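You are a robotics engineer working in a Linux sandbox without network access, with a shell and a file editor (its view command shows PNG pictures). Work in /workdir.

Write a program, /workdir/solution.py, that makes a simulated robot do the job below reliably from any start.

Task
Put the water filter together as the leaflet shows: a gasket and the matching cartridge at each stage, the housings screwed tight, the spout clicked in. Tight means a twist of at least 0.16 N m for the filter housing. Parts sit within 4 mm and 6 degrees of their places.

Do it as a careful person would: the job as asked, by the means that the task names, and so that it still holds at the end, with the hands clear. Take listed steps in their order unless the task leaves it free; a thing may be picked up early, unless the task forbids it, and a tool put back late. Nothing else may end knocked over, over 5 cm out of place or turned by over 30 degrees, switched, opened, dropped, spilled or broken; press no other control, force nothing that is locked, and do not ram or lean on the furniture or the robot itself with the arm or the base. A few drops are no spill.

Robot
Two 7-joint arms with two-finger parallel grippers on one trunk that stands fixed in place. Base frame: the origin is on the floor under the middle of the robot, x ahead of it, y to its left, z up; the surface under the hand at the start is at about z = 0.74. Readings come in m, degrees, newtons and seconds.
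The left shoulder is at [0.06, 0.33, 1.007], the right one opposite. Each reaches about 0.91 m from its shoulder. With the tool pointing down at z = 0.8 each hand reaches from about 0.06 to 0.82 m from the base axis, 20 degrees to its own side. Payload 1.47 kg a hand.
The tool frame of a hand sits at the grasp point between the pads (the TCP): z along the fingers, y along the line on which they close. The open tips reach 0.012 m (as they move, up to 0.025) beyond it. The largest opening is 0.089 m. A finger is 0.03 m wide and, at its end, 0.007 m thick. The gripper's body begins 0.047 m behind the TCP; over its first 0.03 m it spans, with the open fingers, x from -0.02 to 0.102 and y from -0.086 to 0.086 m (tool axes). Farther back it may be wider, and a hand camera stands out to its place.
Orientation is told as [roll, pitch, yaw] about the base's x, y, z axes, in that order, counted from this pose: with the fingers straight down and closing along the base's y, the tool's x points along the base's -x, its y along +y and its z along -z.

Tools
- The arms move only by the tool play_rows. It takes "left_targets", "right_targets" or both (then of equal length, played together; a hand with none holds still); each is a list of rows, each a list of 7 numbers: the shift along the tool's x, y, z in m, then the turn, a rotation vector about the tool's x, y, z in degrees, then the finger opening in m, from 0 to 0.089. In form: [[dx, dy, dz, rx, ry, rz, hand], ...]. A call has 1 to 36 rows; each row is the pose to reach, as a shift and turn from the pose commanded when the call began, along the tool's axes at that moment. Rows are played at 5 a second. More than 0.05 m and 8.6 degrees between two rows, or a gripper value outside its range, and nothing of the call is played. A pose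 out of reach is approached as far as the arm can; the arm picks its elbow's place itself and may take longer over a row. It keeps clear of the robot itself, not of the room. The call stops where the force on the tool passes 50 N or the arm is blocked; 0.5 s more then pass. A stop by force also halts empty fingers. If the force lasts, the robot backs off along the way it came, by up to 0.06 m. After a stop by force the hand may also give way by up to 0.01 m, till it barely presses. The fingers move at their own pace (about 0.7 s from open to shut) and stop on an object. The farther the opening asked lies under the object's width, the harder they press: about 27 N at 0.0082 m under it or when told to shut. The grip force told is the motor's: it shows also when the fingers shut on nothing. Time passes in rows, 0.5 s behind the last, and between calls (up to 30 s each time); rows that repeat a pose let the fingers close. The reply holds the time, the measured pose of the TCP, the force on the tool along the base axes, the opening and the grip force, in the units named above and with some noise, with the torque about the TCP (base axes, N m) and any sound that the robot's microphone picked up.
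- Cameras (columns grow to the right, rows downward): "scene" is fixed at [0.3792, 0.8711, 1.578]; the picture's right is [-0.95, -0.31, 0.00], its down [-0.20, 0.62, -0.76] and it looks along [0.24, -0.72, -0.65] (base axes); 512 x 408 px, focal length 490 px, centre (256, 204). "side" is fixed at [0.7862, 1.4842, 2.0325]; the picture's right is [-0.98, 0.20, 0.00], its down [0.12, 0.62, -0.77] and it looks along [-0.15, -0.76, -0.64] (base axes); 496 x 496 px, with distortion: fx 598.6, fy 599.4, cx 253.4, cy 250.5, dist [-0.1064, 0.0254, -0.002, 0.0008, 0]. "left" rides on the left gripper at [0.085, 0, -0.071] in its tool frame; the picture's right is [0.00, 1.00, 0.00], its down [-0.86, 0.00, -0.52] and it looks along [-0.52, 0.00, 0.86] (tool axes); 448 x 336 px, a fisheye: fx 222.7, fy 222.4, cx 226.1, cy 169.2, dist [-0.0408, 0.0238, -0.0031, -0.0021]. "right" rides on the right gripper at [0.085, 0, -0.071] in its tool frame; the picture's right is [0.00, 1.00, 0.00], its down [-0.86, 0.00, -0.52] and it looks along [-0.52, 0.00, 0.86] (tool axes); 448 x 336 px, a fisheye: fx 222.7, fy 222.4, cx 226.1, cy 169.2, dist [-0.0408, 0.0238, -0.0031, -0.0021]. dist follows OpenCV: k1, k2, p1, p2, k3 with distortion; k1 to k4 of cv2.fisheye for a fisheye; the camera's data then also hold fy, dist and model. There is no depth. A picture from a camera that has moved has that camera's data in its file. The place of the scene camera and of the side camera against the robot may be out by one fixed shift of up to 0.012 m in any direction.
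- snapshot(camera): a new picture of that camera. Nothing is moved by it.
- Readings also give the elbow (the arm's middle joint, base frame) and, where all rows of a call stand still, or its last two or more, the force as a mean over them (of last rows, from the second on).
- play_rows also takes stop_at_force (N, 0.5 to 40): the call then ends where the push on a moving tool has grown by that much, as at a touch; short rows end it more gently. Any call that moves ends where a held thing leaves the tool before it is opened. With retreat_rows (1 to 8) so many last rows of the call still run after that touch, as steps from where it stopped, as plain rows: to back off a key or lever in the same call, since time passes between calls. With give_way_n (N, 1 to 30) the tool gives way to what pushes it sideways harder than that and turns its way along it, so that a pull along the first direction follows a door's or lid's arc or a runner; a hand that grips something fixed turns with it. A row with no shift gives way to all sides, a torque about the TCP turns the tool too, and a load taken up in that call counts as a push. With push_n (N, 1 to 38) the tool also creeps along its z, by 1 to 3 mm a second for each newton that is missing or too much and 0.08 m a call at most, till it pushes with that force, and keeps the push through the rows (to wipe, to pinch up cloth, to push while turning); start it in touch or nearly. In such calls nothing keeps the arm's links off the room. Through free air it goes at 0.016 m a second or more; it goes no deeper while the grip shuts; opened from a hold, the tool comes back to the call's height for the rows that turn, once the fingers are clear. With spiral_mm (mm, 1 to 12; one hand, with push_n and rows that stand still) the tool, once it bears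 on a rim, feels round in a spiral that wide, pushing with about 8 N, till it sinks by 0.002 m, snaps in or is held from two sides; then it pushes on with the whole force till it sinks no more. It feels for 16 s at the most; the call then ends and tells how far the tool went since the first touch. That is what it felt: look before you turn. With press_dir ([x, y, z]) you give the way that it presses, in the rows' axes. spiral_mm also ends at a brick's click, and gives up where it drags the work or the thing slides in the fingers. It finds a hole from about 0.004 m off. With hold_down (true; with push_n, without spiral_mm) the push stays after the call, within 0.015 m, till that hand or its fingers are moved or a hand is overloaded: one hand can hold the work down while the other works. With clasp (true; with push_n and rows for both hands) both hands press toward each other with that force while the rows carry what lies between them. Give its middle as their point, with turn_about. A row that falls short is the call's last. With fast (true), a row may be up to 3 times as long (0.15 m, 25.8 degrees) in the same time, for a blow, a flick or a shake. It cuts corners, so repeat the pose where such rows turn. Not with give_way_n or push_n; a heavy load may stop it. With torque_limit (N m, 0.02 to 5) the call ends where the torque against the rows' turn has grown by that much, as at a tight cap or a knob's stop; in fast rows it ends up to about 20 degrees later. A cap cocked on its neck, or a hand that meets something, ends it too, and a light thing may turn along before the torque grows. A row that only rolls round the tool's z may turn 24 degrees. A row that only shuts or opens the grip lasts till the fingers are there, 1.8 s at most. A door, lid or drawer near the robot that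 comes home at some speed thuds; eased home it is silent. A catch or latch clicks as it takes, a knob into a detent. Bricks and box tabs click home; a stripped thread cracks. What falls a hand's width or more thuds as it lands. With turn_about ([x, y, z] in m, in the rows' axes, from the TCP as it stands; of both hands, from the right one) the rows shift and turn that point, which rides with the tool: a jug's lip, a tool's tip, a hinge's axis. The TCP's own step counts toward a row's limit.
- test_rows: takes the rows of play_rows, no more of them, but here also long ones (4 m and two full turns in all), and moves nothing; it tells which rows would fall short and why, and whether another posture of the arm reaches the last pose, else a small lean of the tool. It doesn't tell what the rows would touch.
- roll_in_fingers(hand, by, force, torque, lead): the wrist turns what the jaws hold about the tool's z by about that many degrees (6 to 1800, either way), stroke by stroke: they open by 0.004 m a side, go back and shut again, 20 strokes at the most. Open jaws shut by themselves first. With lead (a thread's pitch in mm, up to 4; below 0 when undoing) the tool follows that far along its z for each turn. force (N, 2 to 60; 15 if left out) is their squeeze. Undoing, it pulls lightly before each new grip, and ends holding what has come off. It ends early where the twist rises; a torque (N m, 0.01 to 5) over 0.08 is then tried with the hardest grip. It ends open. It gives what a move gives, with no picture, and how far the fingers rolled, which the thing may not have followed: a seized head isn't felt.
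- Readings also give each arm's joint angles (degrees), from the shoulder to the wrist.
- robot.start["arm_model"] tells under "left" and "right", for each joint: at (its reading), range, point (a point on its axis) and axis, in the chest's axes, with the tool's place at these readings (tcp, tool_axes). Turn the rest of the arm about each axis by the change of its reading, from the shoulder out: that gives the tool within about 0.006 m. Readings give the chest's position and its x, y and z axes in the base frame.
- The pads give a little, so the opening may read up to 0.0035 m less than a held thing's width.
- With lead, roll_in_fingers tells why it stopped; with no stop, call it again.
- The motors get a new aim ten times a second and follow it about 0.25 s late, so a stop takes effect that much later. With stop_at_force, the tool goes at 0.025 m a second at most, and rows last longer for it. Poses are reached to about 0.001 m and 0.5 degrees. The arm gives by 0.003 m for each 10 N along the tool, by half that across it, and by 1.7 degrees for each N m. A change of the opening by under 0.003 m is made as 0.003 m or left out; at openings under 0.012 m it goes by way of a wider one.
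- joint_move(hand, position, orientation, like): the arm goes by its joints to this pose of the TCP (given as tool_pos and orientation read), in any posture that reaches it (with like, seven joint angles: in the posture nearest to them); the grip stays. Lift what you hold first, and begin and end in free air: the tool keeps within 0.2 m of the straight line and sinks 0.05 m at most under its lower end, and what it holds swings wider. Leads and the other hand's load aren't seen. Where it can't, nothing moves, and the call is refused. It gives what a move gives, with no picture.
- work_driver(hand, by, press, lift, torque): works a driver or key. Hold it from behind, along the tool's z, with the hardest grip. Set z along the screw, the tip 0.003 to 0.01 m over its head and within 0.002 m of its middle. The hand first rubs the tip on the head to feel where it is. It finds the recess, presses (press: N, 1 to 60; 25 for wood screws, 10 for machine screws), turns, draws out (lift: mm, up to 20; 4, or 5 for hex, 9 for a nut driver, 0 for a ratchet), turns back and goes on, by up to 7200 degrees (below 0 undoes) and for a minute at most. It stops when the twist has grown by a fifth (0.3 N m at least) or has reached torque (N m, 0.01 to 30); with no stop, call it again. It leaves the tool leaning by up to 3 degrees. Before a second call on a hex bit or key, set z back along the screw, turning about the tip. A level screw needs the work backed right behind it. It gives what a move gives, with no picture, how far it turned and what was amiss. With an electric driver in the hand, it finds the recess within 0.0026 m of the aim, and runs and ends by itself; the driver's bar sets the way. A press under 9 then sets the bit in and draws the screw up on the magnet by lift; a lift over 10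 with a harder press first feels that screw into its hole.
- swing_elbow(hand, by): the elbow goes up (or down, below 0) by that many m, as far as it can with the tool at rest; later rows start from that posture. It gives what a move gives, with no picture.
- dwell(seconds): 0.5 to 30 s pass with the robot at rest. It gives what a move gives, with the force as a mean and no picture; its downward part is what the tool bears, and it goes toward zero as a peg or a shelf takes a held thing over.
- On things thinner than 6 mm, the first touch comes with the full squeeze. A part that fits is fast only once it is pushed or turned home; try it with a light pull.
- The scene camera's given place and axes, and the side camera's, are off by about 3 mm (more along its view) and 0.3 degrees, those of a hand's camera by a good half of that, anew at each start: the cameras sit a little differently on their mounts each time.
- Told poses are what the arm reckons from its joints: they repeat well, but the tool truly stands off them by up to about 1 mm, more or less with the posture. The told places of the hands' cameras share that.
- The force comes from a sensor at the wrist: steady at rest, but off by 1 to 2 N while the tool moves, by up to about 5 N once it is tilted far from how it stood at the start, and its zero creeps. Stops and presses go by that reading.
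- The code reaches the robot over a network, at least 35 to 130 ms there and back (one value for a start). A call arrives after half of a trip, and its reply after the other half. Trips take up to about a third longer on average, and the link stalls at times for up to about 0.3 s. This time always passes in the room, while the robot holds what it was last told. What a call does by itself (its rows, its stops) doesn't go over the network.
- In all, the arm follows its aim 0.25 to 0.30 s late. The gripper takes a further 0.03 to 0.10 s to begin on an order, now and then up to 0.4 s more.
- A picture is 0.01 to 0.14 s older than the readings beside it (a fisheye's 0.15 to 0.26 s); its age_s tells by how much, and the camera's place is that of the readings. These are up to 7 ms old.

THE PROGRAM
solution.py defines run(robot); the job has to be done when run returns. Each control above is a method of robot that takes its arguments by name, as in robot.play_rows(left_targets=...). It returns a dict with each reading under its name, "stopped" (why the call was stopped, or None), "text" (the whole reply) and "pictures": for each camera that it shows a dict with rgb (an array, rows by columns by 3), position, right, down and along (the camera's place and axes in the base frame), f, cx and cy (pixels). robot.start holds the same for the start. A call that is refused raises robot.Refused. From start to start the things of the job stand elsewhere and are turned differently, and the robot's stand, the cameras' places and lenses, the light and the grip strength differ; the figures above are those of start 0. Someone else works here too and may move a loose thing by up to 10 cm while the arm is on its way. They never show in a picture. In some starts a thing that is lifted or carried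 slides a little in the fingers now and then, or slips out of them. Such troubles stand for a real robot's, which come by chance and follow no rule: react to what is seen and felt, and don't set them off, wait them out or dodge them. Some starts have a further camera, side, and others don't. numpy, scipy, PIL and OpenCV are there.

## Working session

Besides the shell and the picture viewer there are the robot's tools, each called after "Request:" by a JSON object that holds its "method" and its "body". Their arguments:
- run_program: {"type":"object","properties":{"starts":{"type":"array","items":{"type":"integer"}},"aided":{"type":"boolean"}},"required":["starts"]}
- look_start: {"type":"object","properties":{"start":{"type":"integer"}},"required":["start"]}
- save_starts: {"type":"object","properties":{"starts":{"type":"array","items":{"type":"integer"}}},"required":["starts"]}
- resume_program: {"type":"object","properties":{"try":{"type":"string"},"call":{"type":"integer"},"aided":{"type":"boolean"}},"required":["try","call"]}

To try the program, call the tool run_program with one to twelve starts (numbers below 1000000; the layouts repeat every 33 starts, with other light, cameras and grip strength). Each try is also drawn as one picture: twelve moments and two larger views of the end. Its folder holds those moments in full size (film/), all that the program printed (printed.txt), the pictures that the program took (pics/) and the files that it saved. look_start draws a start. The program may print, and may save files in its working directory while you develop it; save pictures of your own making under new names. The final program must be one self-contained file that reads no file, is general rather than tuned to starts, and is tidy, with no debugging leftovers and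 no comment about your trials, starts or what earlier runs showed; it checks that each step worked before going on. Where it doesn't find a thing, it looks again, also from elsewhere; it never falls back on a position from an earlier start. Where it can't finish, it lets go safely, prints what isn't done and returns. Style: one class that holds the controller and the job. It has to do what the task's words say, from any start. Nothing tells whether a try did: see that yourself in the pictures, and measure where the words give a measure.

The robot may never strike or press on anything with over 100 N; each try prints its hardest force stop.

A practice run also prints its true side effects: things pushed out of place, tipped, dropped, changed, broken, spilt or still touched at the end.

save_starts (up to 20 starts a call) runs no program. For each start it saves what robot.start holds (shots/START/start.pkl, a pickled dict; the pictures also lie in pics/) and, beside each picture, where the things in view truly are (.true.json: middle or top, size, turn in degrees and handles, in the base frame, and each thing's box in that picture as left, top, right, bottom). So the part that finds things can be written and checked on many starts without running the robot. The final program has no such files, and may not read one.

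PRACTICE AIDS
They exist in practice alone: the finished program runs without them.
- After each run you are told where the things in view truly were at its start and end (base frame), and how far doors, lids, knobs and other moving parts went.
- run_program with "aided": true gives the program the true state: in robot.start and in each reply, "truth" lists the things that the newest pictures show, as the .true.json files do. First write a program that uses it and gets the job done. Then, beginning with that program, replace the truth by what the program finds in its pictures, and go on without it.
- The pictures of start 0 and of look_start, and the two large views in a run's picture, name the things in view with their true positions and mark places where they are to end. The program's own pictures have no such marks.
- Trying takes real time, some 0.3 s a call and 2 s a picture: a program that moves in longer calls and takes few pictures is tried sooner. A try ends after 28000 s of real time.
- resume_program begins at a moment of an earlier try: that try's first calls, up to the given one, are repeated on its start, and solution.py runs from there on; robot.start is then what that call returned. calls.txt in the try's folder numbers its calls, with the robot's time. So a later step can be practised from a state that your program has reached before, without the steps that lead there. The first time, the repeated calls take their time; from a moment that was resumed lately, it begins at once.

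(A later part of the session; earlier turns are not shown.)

```bash
cd /workdir; ls; ls runs | tail -20; wc -l src/*.py dev/*.py; cat src/a_head.py
```

```text
dev
pics
runs
shots
solution.py
src
src_022
start0
view
023_start41
023_start45
023_start51
024_start107
024_start140
024_start30
024_start51
024_start83
025_start100
025_start101
025_start102
025_start104
025_start108
025_start112
025_start116
025_start120
025_start127
025_start129
025_start130
025_start131
   225 src/a_head.py
   304 src/b_vision.py
   281 src/c_motion.py
   192 src/d_seeing.py
   179 src/e_handling.py
   179 src/f_job.py
    61 dev/cam.py
    23 dev/colstat.py
     8 dev/common.py
    16 dev/dbg.py
    64 dev/dbg2.py
    72 dev/dbg3.py
    24 dev/ds.py
     8 dev/ed.py
    33 dev/exp1.py
    18 dev/exp10.py
    13 dev/exp11.py
    10 dev/exp12.py
    22 dev/exp2.py
    22 dev/exp3.py
    16 dev/exp4.py
    19 dev/exp5.py
    35 dev/exp6.py
    18 dev/exp7.py
    37 dev/exp8.py
    11 dev/exp9.py
    13 dev/g1.py
    22 dev/g2.py
    73 dev/lib0.py
    19 dev/m2.py
    10 dev/m3.py
    65 dev/mock.py
    10 dev/mont.py
    43 dev/pv.py
     7 dev/s1.py
    25 dev/s2.py
     4 dev/s3.py
    11 dev/s4.py
    48 dev/survey.py
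    23 dev/t1.py
    11 dev/t2.py
    17 dev/t3.py
    23 dev/t4.py
    31 dev/t5.py
    26 dev/t6.py
    14 dev/t7.py
    26 dev/t8.py
    13 dev/up.py
    15 dev/vw.py
    17 dev/x1.py
     7 dev/z1.py
  2463 total
"""Puts the three-stage water filter together: gaskets, cartridges, housings, spout.

Lengths are in metres and angles in degrees, in the robot's base frame. A pose is a pair
(position, 3x3 matrix whose columns are the tool's axes).
"""
from functools import cache
from itertools import product
from types import SimpleNamespace

import cv2
import numpy as np
from scipy.ndimage import gaussian_filter1d
from scipy.spatial.transform import Rotation

UP = np.array([0.0, 0.0, 1.0])
FINGERS_DOWN = np.diag([-1.0, 1.0, -1.0])
HANDS = ("left", "right")

# The arms.
SHOULDER = {"left": np.array([0.06, 0.33, 1.007]), "right": np.array([0.06, -0.33, 1.007])}
PARKING = {"left": np.array([0.38, 0.48, 1.04]), "right": np.array([0.36, -0.42, 1.04])}
WRIST_LENGTH, WRIST_OFFSET, MAX_STRETCH, ARM_GIVE = 0.247, 0.076, 0.636, 0.0006
WIDE_OPEN, CAMERA_PLACE = 0.089, np.array([0.085, 0.0, -0.071])

# The table and the base. The base's own frame has x to its back and y to its left.
TABLE, TRAY_FLOOR, RIB_TOP = 0.74, 0.744, 0.753
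TABLE_FRONT, TABLE_HALF_WIDTH, LEAFLET_FOOT = 0.44, 0.565, 0.84
BASE_HALF = np.array([0.045, 0.1625])
BASE_TOP, BOSS_TOP, SPIGOT_TOP, SOCKET_TOP = 0.773, 0.787, 0.805, 0.789
STAGES, SOCKET = (0.118, 0.030, -0.058), -0.133
TRAY_HALF, SPOUT_HOLDER = np.array([0.085, 0.135]), np.array([-0.050, 0.044, 0.003])
WOOD = np.array([165.0, 107.0, 59.0])

# The parts: radius and length.
CARTRIDGES = ("sediment", "carbon", "mineral")
SIZE = {"gasket": (0.0275, 0.004), "housing": (0.029, 0.121), "spout": (0.009, 0.187),
        **dict.fromkeys(CARTRIDGES, (0.0175, 0.095))}
ARCH_RADIUS, ARCH_HEIGHT, TUBE_RADIUS = 0.030, 0.152, 0.0046
COUNT = {"tray": 2, "housing": 3, "gasket": 3, **dict.fromkeys(CARTRIDGES, 1), "spout": 1}

# The height of a part's foot: where it hovers over its place, and where it comes to rest there.
HEIGHTS = {"gasket": (0.835, BASE_TOP), "housing": (0.896, 0.7835), "spout": (0.808, 0.7735),
           **dict.fromkeys(CARTRIDGES, (0.822, BOSS_TOP))}
TIGHT_TORQUE, THREAD_PITCH, THREAD_ANGLE = 0.25, 2, 1060

# The fingers' opening round a part, the opening asked to hold it, and its width between them.
OPENINGS = {"gasket": (0.063, 0.032, 0.033), "housing": (0.075, 0.04, 0.056), "spout": (0.04, 0.0, 0.009),
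            **dict.fromkeys(CARTRIDGES, (0.048, 0.02, 0.035))}

# Ways to hold a part: how far under its top, and how far the fingers lean from its axis.
TOP_LEANS = (0, 10, -10, 18, -18, 25, -25)
SIDE_HOLDS = [(drop, way * lean) for drop, lean in ((0.025, 45), (0.03, 60), (0.04, 75), (0.04, 90), (0.06, 90), (0.06, 105))
              for way in (1, -1)]
HOLDS = {"gasket": [(0.002, lean) for lean in range(0, 21, 4)], "spout": [(0.015, lean) for lean in TOP_LEANS[:3]],
         "housing": [(0.012, lean) for lean in TOP_LEANS] + SIDE_HOLDS,
         **dict.fromkeys(CARTRIDGES, [(0.005, lean) for lean in TOP_LEANS] + SIDE_HOLDS)}


def other(hand):
    return HANDS[1 - HANDS.index(hand)]


def side_of(hand):
    return 1 if hand == "left" else -1


def unit(v):
    v = np.asarray(v, float)
    return v / (np.linalg.norm(v, axis=-1, keepdims=True) + 1e-12)


def heading(yaw):
    """The level direction at this yaw."""
    a = np.radians(yaw)
    return np.stack([np.cos(a), np.sin(a), np.zeros_like(a)], -1)


def bearing(v):
    return float(np.degrees(np.arctan2(v[1], v[0])))


def wrapped(angle):
    return (angle + 180.0) % 360.0 - 180.0


def turn(axis, angle):
    return Rotation.from_rotvec(unit(axis) * angle, degrees=True).as_matrix()


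def turn_between(a, b):
    """The least turn that takes direction a to direction b."""
    axis = np.cross(a, b)
    return turn(axis, np.degrees(np.arctan2(np.linalg.norm(axis), a @ b)))


def angle_between(a, b):
    return float(np.degrees(np.arccos(np.clip(unit(a) @ unit(b), -1, 1))))


def tool_frame(yaw, lean=0.0):
    """Fingers down with the camera behind them, facing `yaw`; the tips lean ahead by `lean`."""
    return Rotation.from_euler("yz", [-lean, yaw], degrees=True).as_matrix() @ FINGERS_DOWN


def at_height(p, z):
    return np.array([p[0], p[1], z])


def tip_reach(gap):
    """How far the fingertips stand beyond the TCP at this opening."""
    return float(np.interp(gap, [0.035, 0.055, 0.07, 0.089], [0.025, 0.022, 0.019, 0.0124]))


def lattice(xs, ys, zs, radius):
    """Spheres (x, y, z, radius) on a lattice."""
    return np.array([(x, y, z, radius) for x in xs for y in ys for z in zs])


def gripper_spheres(gap):
    """The gripper and its camera as spheres in the tool frame."""
    tip, half = tip_reach(gap), gap / 2
    knuckle = np.array([0, np.interp(gap, [0, 0.04, 0.066, 0.089], [0.042, 0.060, 0.071, 0.078]),
                        tip - np.interp(gap, [0.04, 0.089], [0.075, 0.082]), 0.010])
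    across = (-0.0115, -0.004, 0.004, 0.0115)
    side = np.vstack([
        lattice(across, [half + 0.004], [tip - 0.004], 0.0042),
        lattice((-0.008, 0, 0.008), [half + 0.0075], tip - np.linspace(0.015, 0.05, 5), 0.008),
        np.linspace([0, half + 0.008, tip - 0.048, 0.010], knuckle, 5),
        np.linspace(knuckle, [0, 0.045, -0.085, 0.010], 3)])
    body = [lattice((-0.008, 0.017), np.linspace(-0.038, 0.038, 5), (-0.062, -0.08), 0.016),
            lattice([0], (-0.02, 0.02), (-0.105, -0.135), 0.036),
            lattice([-0.038], [0], (-0.095, -0.115), 0.022),
            lattice([0], [0], (-0.165, -0.2, -0.24), 0.046),
            np.linspace([0.093, 0, -0.083, 0.021], [0.045, 0, -0.118, 0.010], 4)]
    return np.vstack([side, side * [1, -1, 1, 1], *body])


def spout_line(count=20):
    """The middle line of the spout's tube: foot at the origin, arch towards -x."""
    a = np.linspace(0, np.pi, count)
    arch = np.stack([ARCH_RADIUS * (np.cos(a) - 1), 0 * a, ARCH_HEIGHT + ARCH_RADIUS * np.sin(a)], -1)
    return np.vstack([np.linspace([0, 0, 0.055], arch[0], count, endpoint=False), arch,
                      np.linspace(arch[-1], arch[-1] - 0.016 * UP, count // 4 + 1)[1:]])


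def new_part(kind, foot, axes=None):
    """A part: the middle of its lower end, and its own axes with z along its length."""
    return SimpleNamespace(kind=kind, foot=np.array(foot, float), axes=np.eye(3) if axes is None else axes)


def along(part, distance):
    return part.foot + distance * part.axes[:, 2]


def middle(part):
    return along(part, SIZE[part.kind][1] / 2 if part.kind in SIZE else 0.0)


def lean_of(part):
    return angle_between(part.axes[:, 2], UP)


def part_spheres(part):
    """The part as spheres."""
    radius, length = SIZE[part.kind]
    if part.kind == "spout":
        local = np.vstack([np.c_[spout_line(12), np.full(27, TUBE_RADIUS + 0.001)],
                           lattice([0], [0], (0.005, 0.012), TUBE_RADIUS),
                           lattice([0], [0], (0.022, 0.034, 0.046), radius)])
    else:
        small = min(0.007, length / 2)
        ring = heading(np.arange(0, 360, 30)) * (radius - small)
        levels = np.linspace(small, length - small, 1 + int(length / 0.015))
        local = np.vstack([np.c_[ring + z * UP, np.full(len(ring), small)] for z in levels])
    return np.c_[part.foot + local[:, :3] @ part.axes.T, local[:, 3]]


def prism_distance(plan, z, low, high):
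    """The distance to an upright prism, given the distance to its ground plan."""
    tall = np.maximum(low - z, z - high)
    return np.hypot(np.maximum(plan, 0), np.maximum(tall, 0)) + np.minimum(np.maximum(plan, tall), 0)


def distance_to(thing, points):
    """The distance from each point to the thing; below zero inside it."""
    x, y, z = np.moveaxis((points - thing.foot) @ thing.axes, -1, 0)
    if thing.kind == "base":
        stage = np.min([np.hypot(x, y - at) for at in STAGES], 0)
        prisms = [(np.maximum(abs(x) - BASE_HALF[0], abs(y) - BASE_HALF[1]), 0, BASE_TOP - TABLE),
                  (stage - 0.022, 0, BOSS_TOP - TABLE), (stage - 0.006, 0, SPIGOT_TOP - TABLE),
                  (np.hypot(x, y - SOCKET) - 0.012, 0, SOCKET_TOP - TABLE)]
    elif thing.kind == "tray":
        plan = np.maximum(abs(x) - TRAY_HALF[0], abs(y) - TRAY_HALF[1])
        prisms = [(plan, 0, TRAY_FLOOR - TABLE), (abs(plan + 0.002) - 0.002, 0, RIB_TOP - TABLE)]
    elif thing.kind == "spout":
        arch = np.hypot(np.hypot(x + ARCH_RADIUS, np.maximum(z - ARCH_HEIGHT, 0)) - ARCH_RADIUS, y)
        prisms = [(arch - TUBE_RADIUS, 0.13, 1), (np.hypot(x, y) - TUBE_RADIUS, 0, ARCH_HEIGHT),
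                  (np.hypot(x, y) - 0.012, 0, 0.052)]
    elif thing.kind == "gasket":
        prisms = [(abs(np.hypot(x, y) - 0.025) - 0.0025, 0, SIZE["gasket"][1])]
    else:
        prisms = [(np.hypot(x, y) - SIZE[thing.kind][0], 0, SIZE[thing.kind][1])]
    return np.min([prism_distance(plan, z, low, high) for plan, low, high in prisms], 0)


def pose_of(part):
    return part.foot, part.axes


def chained(outer, inner):
    """The pose `inner`, which is given in the frame `outer`, told in that frame's own parent."""
    return outer[0] + outer[1] @ inner[0], outer[1] @ inner[1]


def inverse(pose):
    return -pose[1].T @ pose[0], pose[1].T


def moved(part, pose):
    return new_part(part.kind, *chained(pose, pose_of(part)))


def handiest(choices):
    """The possible ones among (effort, choice) pairs, from the least effort on."""
    return [choice for effort, choice in sorted(choices, key=lambda entry: entry[0]) if effort < np.inf]
```

```bash
cd /workdir; cat src/b_vision.py
```

```text
# ---------------------------------------------------------------------- outlines
# A shape is a table of edge points: place, tangent, the two faces that meet there, and rounding.

def edge_table(points, tangents, front, back, radius):
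    columns = np.broadcast_arrays(points, tangents, front, back)
    return np.hstack([*columns, np.full((len(points), 1), radius)])


def crease(points, one, two, radius=0.0):
    return np.vstack([edge_table(points, np.cross(a, b), a, b, radius) for a, b in ((one, two), (two, one))])


def tube(line, radius):
    tangents = unit(np.gradient(line, axis=0))
    return np.vstack([edge_table(line, way * tangents, 0.0, 0.0, radius) for way in (1, -1)])


def frame_shape(half, z, face, rounding=0.0):
    """The four level edges of a box's top or bottom face."""
    tables = []
    for out in heading(np.arange(0, 360, 90.0)):
        side = np.cross(UP, out)
        span = abs(side[:2]) @ half - 0.006
        line = out * (abs(out[:2]) @ half - rounding) + np.outer(np.linspace(-span, span, int(span / 0.005)), side)
        tables.append(crease(line + z * UP - rounding * face, out, face, rounding))
    return np.vstack(tables)


def drum_shape(radius, low, high):
    out = heading(np.arange(0, 360, 12.0))
    line = np.outer(np.linspace(low + 0.003, high - 0.003, 2 + int((high - low) / 0.007)), UP)
    return np.vstack([tube(line, radius), crease(radius * out + low * UP, out, -UP),
                      crease(radius * out + high * UP, out, UP)])


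SHAPES = {"base": frame_shape(BASE_HALF, BASE_TOP - TABLE, UP, 0.004),
          "tray": np.vstack([frame_shape(TRAY_HALF, RIB_TOP - TABLE, UP), frame_shape(TRAY_HALF, 0, -UP)]),
          "gasket": tube(0.0254 * heading(np.arange(0, 360, 10.0)) + 0.0023 * UP, 0.0031),
          "spout": np.vstack([tube(spout_line(), TUBE_RADIUS), drum_shape(0.009, 0.015, 0.052),
                              tube(np.linspace(0.002 * UP, 0.011 * UP, 4), TUBE_RADIUS)]),
          "housing": np.vstack([drum_shape(0.0285, 0.103, 0.119), drum_shape(0.029, 0.001, 0.0145)]),
          **dict.fromkeys(CARTRIDGES, drum_shape(0.0185, 0.001, 0.095))}

# For each kind: its colour map, and the mix of red, green and blue in which it outshines what is round it.
LOOKS = {"base": ("white", (0, 0, 1)), "tray": ("green", (-1, 1, 0)), "gasket": ("red", (0.5, -1.25, 0)),
         "housing": ("white", (0, 0, 1)), "sediment": ("white", (0, 0, 1)), "carbon": ("black", (-0.5, -1, 0)),
         "mineral": ("blue", (-0.7, 0, 0.7)), "spout": ("chrome", None)}

# The least share of its outline with an edge on it, and the least contrast, that prove a thing to be there.
PROOF = {"base": (0.4, 0.2), "tray": (0.4, 0.2), "gasket": (0.55, 0.4), "housing": (0.42, 0.28), "spout": (0.43, 0.17),
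         **dict.fromkeys(CARTRIDGES, (0.55, 0.4))}


def outline(shape, foot, axes, eye):
    """The edge points, the way out of the silhouette at each, and whether each is on the silhouette.

    `foot` and `axes` may hold many poses at once.
    """
    points, tangents, front, back, radius = shape[:, :3], shape[:, 3:6], shape[:, 6:9], shape[:, 9:12], shape[:, 12:]
    rays = points - (eye - foot)[..., None, :] @ axes
    shown = ((rays * front).sum(-1) <= 0) & ((rays * back).sum(-1) >= 0)
    out = np.cross(rays, tangents)
    distance = np.sqrt((out ** 2).sum(-1, keepdims=True)) + 1e-9
    out /= distance
    points = points + out * radius / np.sqrt(1 - np.minimum(radius / distance, 0.7) ** 2)
    to_base = np.swapaxes(axes, -1, -2)
    return foot[..., None, :] + points @ to_base, out @ to_base, shown & (distance[..., 0] > 2 * radius[:, 0])


# ---------------------------------------------------------------------- pictures

def ramp(x, zero, one):
    return np.clip((x - zero) / (one - zero), 0, 1)


def chroma(rgb):
    red, green, blue = np.log(cv2.GaussianBlur(rgb, (0, 0), 0.6) + 4).transpose(2, 0, 1)
    return red - green, blue - green


def balanced(rgb):
    """The picture with exposure and colour cast evened out on the table's wood."""
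    rgb = rgb.astype(np.float32)
    red, blue = chroma(rgb)
    wood = (abs(red - 0.43) < 0.2) & (abs(blue + 0.58) < 0.17)
    return rgb * np.float32(WOOD / np.median(rgb[wood], 0)) if wood.sum() > 1000 else rgb


def colour_maps(rgb):
    red, blue = chroma(rgb)
    light = rgb.max(-1)
    green = ramp(red, 0.2, 0.08) * ramp(blue, -0.08, -0.16) * ramp(red + blue, -0.1, -0.24) * ramp(light, 210, 180)
    smooth = cv2.GaussianBlur(rgb, (0, 0), 0.8)
    detail = np.linalg.norm(cv2.morphologyEx(smooth, cv2.MORPH_GRADIENT, np.ones((3, 3))), axis=-1)
    plain = np.maximum(green, ramp(red - blue, 0.55, 0.8))
    return {"green": green, "chrome": ramp(cv2.GaussianBlur(detail * (1 - plain), (0, 0), 1.2), 6, 24),
            "white": (1 - green) * ramp(rgb[..., 2], 85, 125) * ramp(abs(red - 0.11), 0.25, 0.15) * ramp(blue, -0.42, -0.3),
            "red": ramp(red + blue, 0.15, 0.35) * ramp(red, 0.4, 0.6),
            "blue": ramp(blue - red, 0.25, 0.55),
            "black": ramp(light, 72, 52) * ramp(red + blue, -0.22, -0.1) * ramp(red, 0.45, 0.3)}


def project(view, points):
    local = (points - view.eye) @ view.axes
    off_axis = np.hypot(local[..., 0], local[..., 1]) + 1e-9
    angle = np.minimum(np.arctan2(off_axis, local[..., 2]), 1.5)
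    bent = angle * np.polyval([*view.lens[::-1], 1], angle * angle)
    return local[..., :2] * (bent / off_axis)[..., None] * view.focal + view.centre


def sample(image, pixels):
    """The image's values at these places; 0 outside it."""
    flat = pixels.reshape(-1, 2).astype(np.float32)
    padded = np.resize(flat, (len(flat) // 1024 + 1, 1024, 2))
    values = cv2.remap(image, padded, None, cv2.INTER_LINEAR)
    return values.reshape(-1, *image.shape[2:])[:len(flat)].reshape(pixels.shape[:-1] + image.shape[2:])


def new_view(hand, picture, pose, gap):
    """A picture of a hand's fisheye, with a mask of the pixels that the gripper leaves free."""
    rgb = balanced(picture["rgb"])
    view = SimpleNamespace(hand=hand, pose=pose, rgb=rgb, maps=colour_maps(rgb), eye=np.array(picture["position"], float),
                           axes=np.array([picture["right"], picture["down"], picture["along"]], float).T,
                           focal=np.array([picture["f"], picture.get("fy", picture["f"])]),
                           centre=np.array([picture["cx"], picture["cy"]]) - 0.5, lens=list(picture["dist"])[:4])
    view.free = np.zeros(rgb.shape[:2], np.float32)
    cv2.circle(view.free[2:-2, 2:-2], tuple(int(v) - 2 for v in view.centre), int(0.97 * view.focal[0]), 1, -1)
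    mask_gripper(view, pose, gap)
    return view


def mask_gripper(view, pose, gap):
    for corners in gripper_blocks(gap):
        hull = cv2.convexHull(project(view, pose[0] + corners @ pose[1].T).round().astype(np.int32))
        cv2.fillConvexPoly(view.free, hull, 0)
        cv2.polylines(view.free, [hull], True, 0, 4)


def gripper_blocks(gap):
    """Convex blocks in the tool frame that cover the fingers and the palm."""
    tip, half = tip_reach(gap), gap / 2
    knuckle = np.interp(gap, [0, 0.04, 0.066, 0.089], [0.052, 0.070, 0.081, 0.088])
    blocks = [list(product((-0.03, 0.031), np.linspace(-0.056, 0.056, 7), (-0.047, -0.06)))]
    for side in (1, -1):
        root = list(product((-0.016, 0.016), side * np.array([half - 0.001, half + 0.018]), [tip - 0.046]))
        blocks.append(root + list(product((-0.016, 0.016), side * np.array([half - 0.001, half + 0.008]), [tip])))
        blocks.append(root + list(product((-0.012, 0.012), side * np.array([0.03, knuckle]), (tip - 0.07, -0.075))))
    return [np.array(block) for block in blocks]


def remount(view, change):
    """Shifts and turns the camera on its hand by a small change, told in the tool's axes."""
    frame = view.pose[1]
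    view.eye = view.eye + frame @ change[:3]
    view.axes = Rotation.from_rotvec(frame @ change[3:]).as_matrix() @ view.axes


def in_sight(view, points, others):
    """How far each point is in the picture, clear of the gripper and not behind one of the other things."""
    way = points[:, None] + np.geomspace(0.004, 0.16, 20)[:, None] * unit(view.eye - points)[:, None]
    clear = np.all([(distance_to(thing, way) > 0).all(1) for thing in others], 0)
    return clear & (sample(view.free, project(view, points)) > 0.99)


def silhouette(part, view, others):
    """The points of the part's outline that are in sight, the way out at each, and their share of the whole."""
    points, out, shown = outline(SHAPES[part.kind], part.foot, part.axes, view.eye)
    seen = in_sight(view, points[shown], others)
    return points[shown][seen], out[shown][seen], seen.sum() / (len(seen) + 1)


def find_edges(view, mix, points, out, reach):
    """Looks `reach` pixels to both sides of each point for the edge.

    Gives the size of a pixel there, the edge's offset in pixels, and how much it is to be trusted.
    """
    pixels = project(view, points)
    across = project(view, points + 1e-4 * out) - pixels
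    pixel_size = 1e-4 / np.linalg.norm(across, axis=-1)
    steps = np.arange(-reach - 1, reach + 1.1, 0.5)
    lines = pixels[:, None] + steps[:, None] * unit(across)[:, None]
    profile = gaussian_filter1d(sample(view.rgb, lines), 1.0, axis=1)
    slope = profile[:, :-2] - profile[:, 2:]
    slope = np.linalg.norm(slope, axis=-1) if mix is None else slope @ mix
    steps, rows = steps[1:-1], np.arange(len(points))
    best = 1 + np.argmax((slope * (1 - 0.6 * (steps / reach) ** 2))[:, 1:-1], 1)
    before, peak, after = (slope[rows, best + k] for k in (-1, 0, 1))
    offset = steps[best] + np.clip(0.25 * (after - before) / np.maximum(2 * peak - before - after, 1e-3), -0.5, 0.5)
    free = sample(view.free, lines[rows, best + 1]) * sample(view.free, pixels)
    return pixel_size, offset, ramp(peak, 3, 12) * (free > 0.99)


def refine(part, views, spread, reaches=(5, 3, 2, 2), others=(), frame=np.eye(3), camera_spread=0.0):
    """Moves the part until its outline lies on the edges in the views.

    `spread` tells how far it may be off: along the axes of `frame`, and round them in degrees.
    With a `camera_spread` the camera's mounting is fitted too, and its change is returned.
    """
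    spread = np.r_[spread[:3], np.radians(spread[3:]), 0.3, camera_spread * np.repeat([0.002, 0.004], 3)] + 1e-9
    total = np.zeros(13)
    for reach in reaches:
        pivot, lines = middle(part), []
        for view in views:
            (points, out, _), tool = silhouette(part, view, others), view.pose[1]
            if len(points):
                pixel_size, offset, trust = find_edges(view, LOOKS[part.kind][1], points, out, reach)
                effects = np.c_[out @ frame, np.cross(points - pivot, out) @ frame, pixel_size,
                                -out @ tool, -np.cross(points - view.eye, out) @ tool] / pixel_size[:, None]
                lines.append(np.c_[effects * spread, offset, trust])
        if not lines:
            break
        effects, offset, trust = np.split(np.vstack(lines), [13, 14], axis=1)
        miss = offset
        for tolerance in np.geomspace(reach, 0.15 * reach, 6):
            weighted = effects * trust / (1 + (miss / tolerance) ** 2) ** 2
            step = np.linalg.solve(weighted.T @ effects + np.eye(13), (weighted * offset).sum(0) - total)
            miss = offset - effects @ step[:, None]
        total = (total + step) * (np.arange(13) != 6)
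        step *= spread
        swing = Rotation.from_rotvec(frame @ step[3:6]).as_matrix()
        part.foot, part.axes = pivot + frame @ step[:3] + swing @ (part.foot - pivot), swing @ part.axes
        for view in views if camera_spread else ():
            remount(view, step[7:])
    return (total * spread)[7:]


def evidence(part, views, others=()):
    """How well the views bear the part out.

    Gives the share of its outline that is in sight, the share of that with an edge right on it,
    and how sharply the part's colour ends there.
    """
    colour, mix = LOOKS[part.kind]
    shares, scores = [], [np.zeros((1, 2))]
    for view in views:
        points, out, share = silhouette(part, view, others)
        shares.append(share)
        if len(points):
            _, offset, trust = find_edges(view, mix, points, out, 2)
            inner, outer = (sample(view.maps[colour], project(view, points + depth * out)) for depth in (-0.0025, 0.005))
            scores.append(np.c_[trust * (abs(offset) < 1), inner - outer])
    return (max(shares), *np.vstack(scores).mean(0))


def best_fit(parts, views, spread, others, frame=np.eye(3)):
    """Fits each guess to the views and gives the best; the first one is the likeliest beforehand."""
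    for part in parts:
        refine(part, views, spread, (5, 3, 2, 2), others, frame)
    return max(parts, key=lambda part: sum(evidence(part, views, others)[1:]) + 0.05 * (part is parts[0]))


def resting_poses(kind):
    """The ways in which a thing can rest on the table or in a tray: (height of its foot, axes)."""
    yaws = [turn(UP, yaw) for yaw in np.arange(0, 360, 7.5)]
    if kind in ("base", "tray"):
        return [(TABLE, turn(UP, yaw)) for yaw in np.arange(-48, 49, 3) * (1 if kind == "base" else 1.9)]
    if kind == "gasket":
        return [(z, np.eye(3)) for z in (RIB_TOP, TRAY_FLOOR - 0.002, BASE_TOP)]
    if kind == "spout":
        return [(z, yaw @ axes) for yaw in yaws for z, axes in (
            (TRAY_FLOOR - 0.001, turn([0, -1, 0], 2)), (TABLE + 0.008, turn([1, 0, 0], 90)), (TABLE + 0.008, turn([1, 0, 0], -90)))]
    lying = [(TRAY_FLOOR - 0.001 + SIZE[kind][0], yaw @ turn([0, -1, 0], 90)) for yaw in yaws]
    return [(TRAY_FLOOR - 0.001, np.eye(3))] + lying[:48 if kind == "housing" else 24]


def guesses(kind, views, low, high, step=0.004):
    """Resting poses between two corners of the table, from the one that fits the views best on down."""
    xs, ys = (np.arange(a - 0.14, b + 0.14, step) for a, b in zip(low, high))
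    grid = np.stack([*np.meshgrid(xs, ys, indexing="ij"), np.zeros((len(xs), len(ys)))], -1)
    eye = np.mean([view.eye for view in views], 0) - at_height((np.array(low) + high) / 2, 0)

    @cache
    def plane(level):
        pixels = [project(view, grid + level * step * UP) for view in views]
        free = [sample(view.free, p) for view, p in zip(views, pixels)]
        seen = sum(sample(view.maps[LOOKS[kind][0]], p) * f for view, p, f in zip(views, pixels, free))
        return seen / np.maximum(sum(free), min(2, len(views)))

    found = []
    for z, axes in resting_poses(kind):
        centre = at_height(middle(new_part(kind, z * UP, axes)), 0)
        points, out, shown = outline(SHAPES[kind], z * UP - centre, axes, eye)
        score = np.zeros(grid.shape[:2], np.float32)
        for depth, sign in ((-0.003, 1), (0.007, -1)):
            for i, j, level in ((points + depth * out)[shown] / step).round().astype(int):
                score += sign * np.roll(plane(level), (-i, -j), (0, 1))
        score *= ((grid[..., :2] >= low) & (grid[..., :2] <= high)).all(-1) / shown.sum()
        peaks = (score == cv2.dilate(score, np.ones((7, 7)))) & (score > 0.1)
        found += [(s, new_part(kind, p + z * UP - centre, axes)) for s, p in zip(score[peaks], grid[peaks])]
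    return sorted(found, key=lambda entry: -entry[0])


def ribbing(housing, views, height):
    """How strongly the housing's band at this height shows the cap's 22 ribs."""
    strengths = [0.0]
    for view in views:
        angles = bearing((view.eye - along(housing, height)) @ housing.axes) + np.arange(-50, 51, 2.0)
        pixels = project(view, along(housing, height) + 0.0285 * heading(angles) @ housing.axes.T)
        if sample(view.free, pixels).min() > 0.99:
            shade = np.log(sample(view.rgb, pixels).mean(-1) + 4)
            ripple = np.clip(shade - gaussian_filter1d(shade, 4), -0.03, 0.03)
            strengths.append(abs(ripple @ np.exp(22j * np.radians(angles))))
    return sum(strengths) / max(1, len(strengths) - 1)
```

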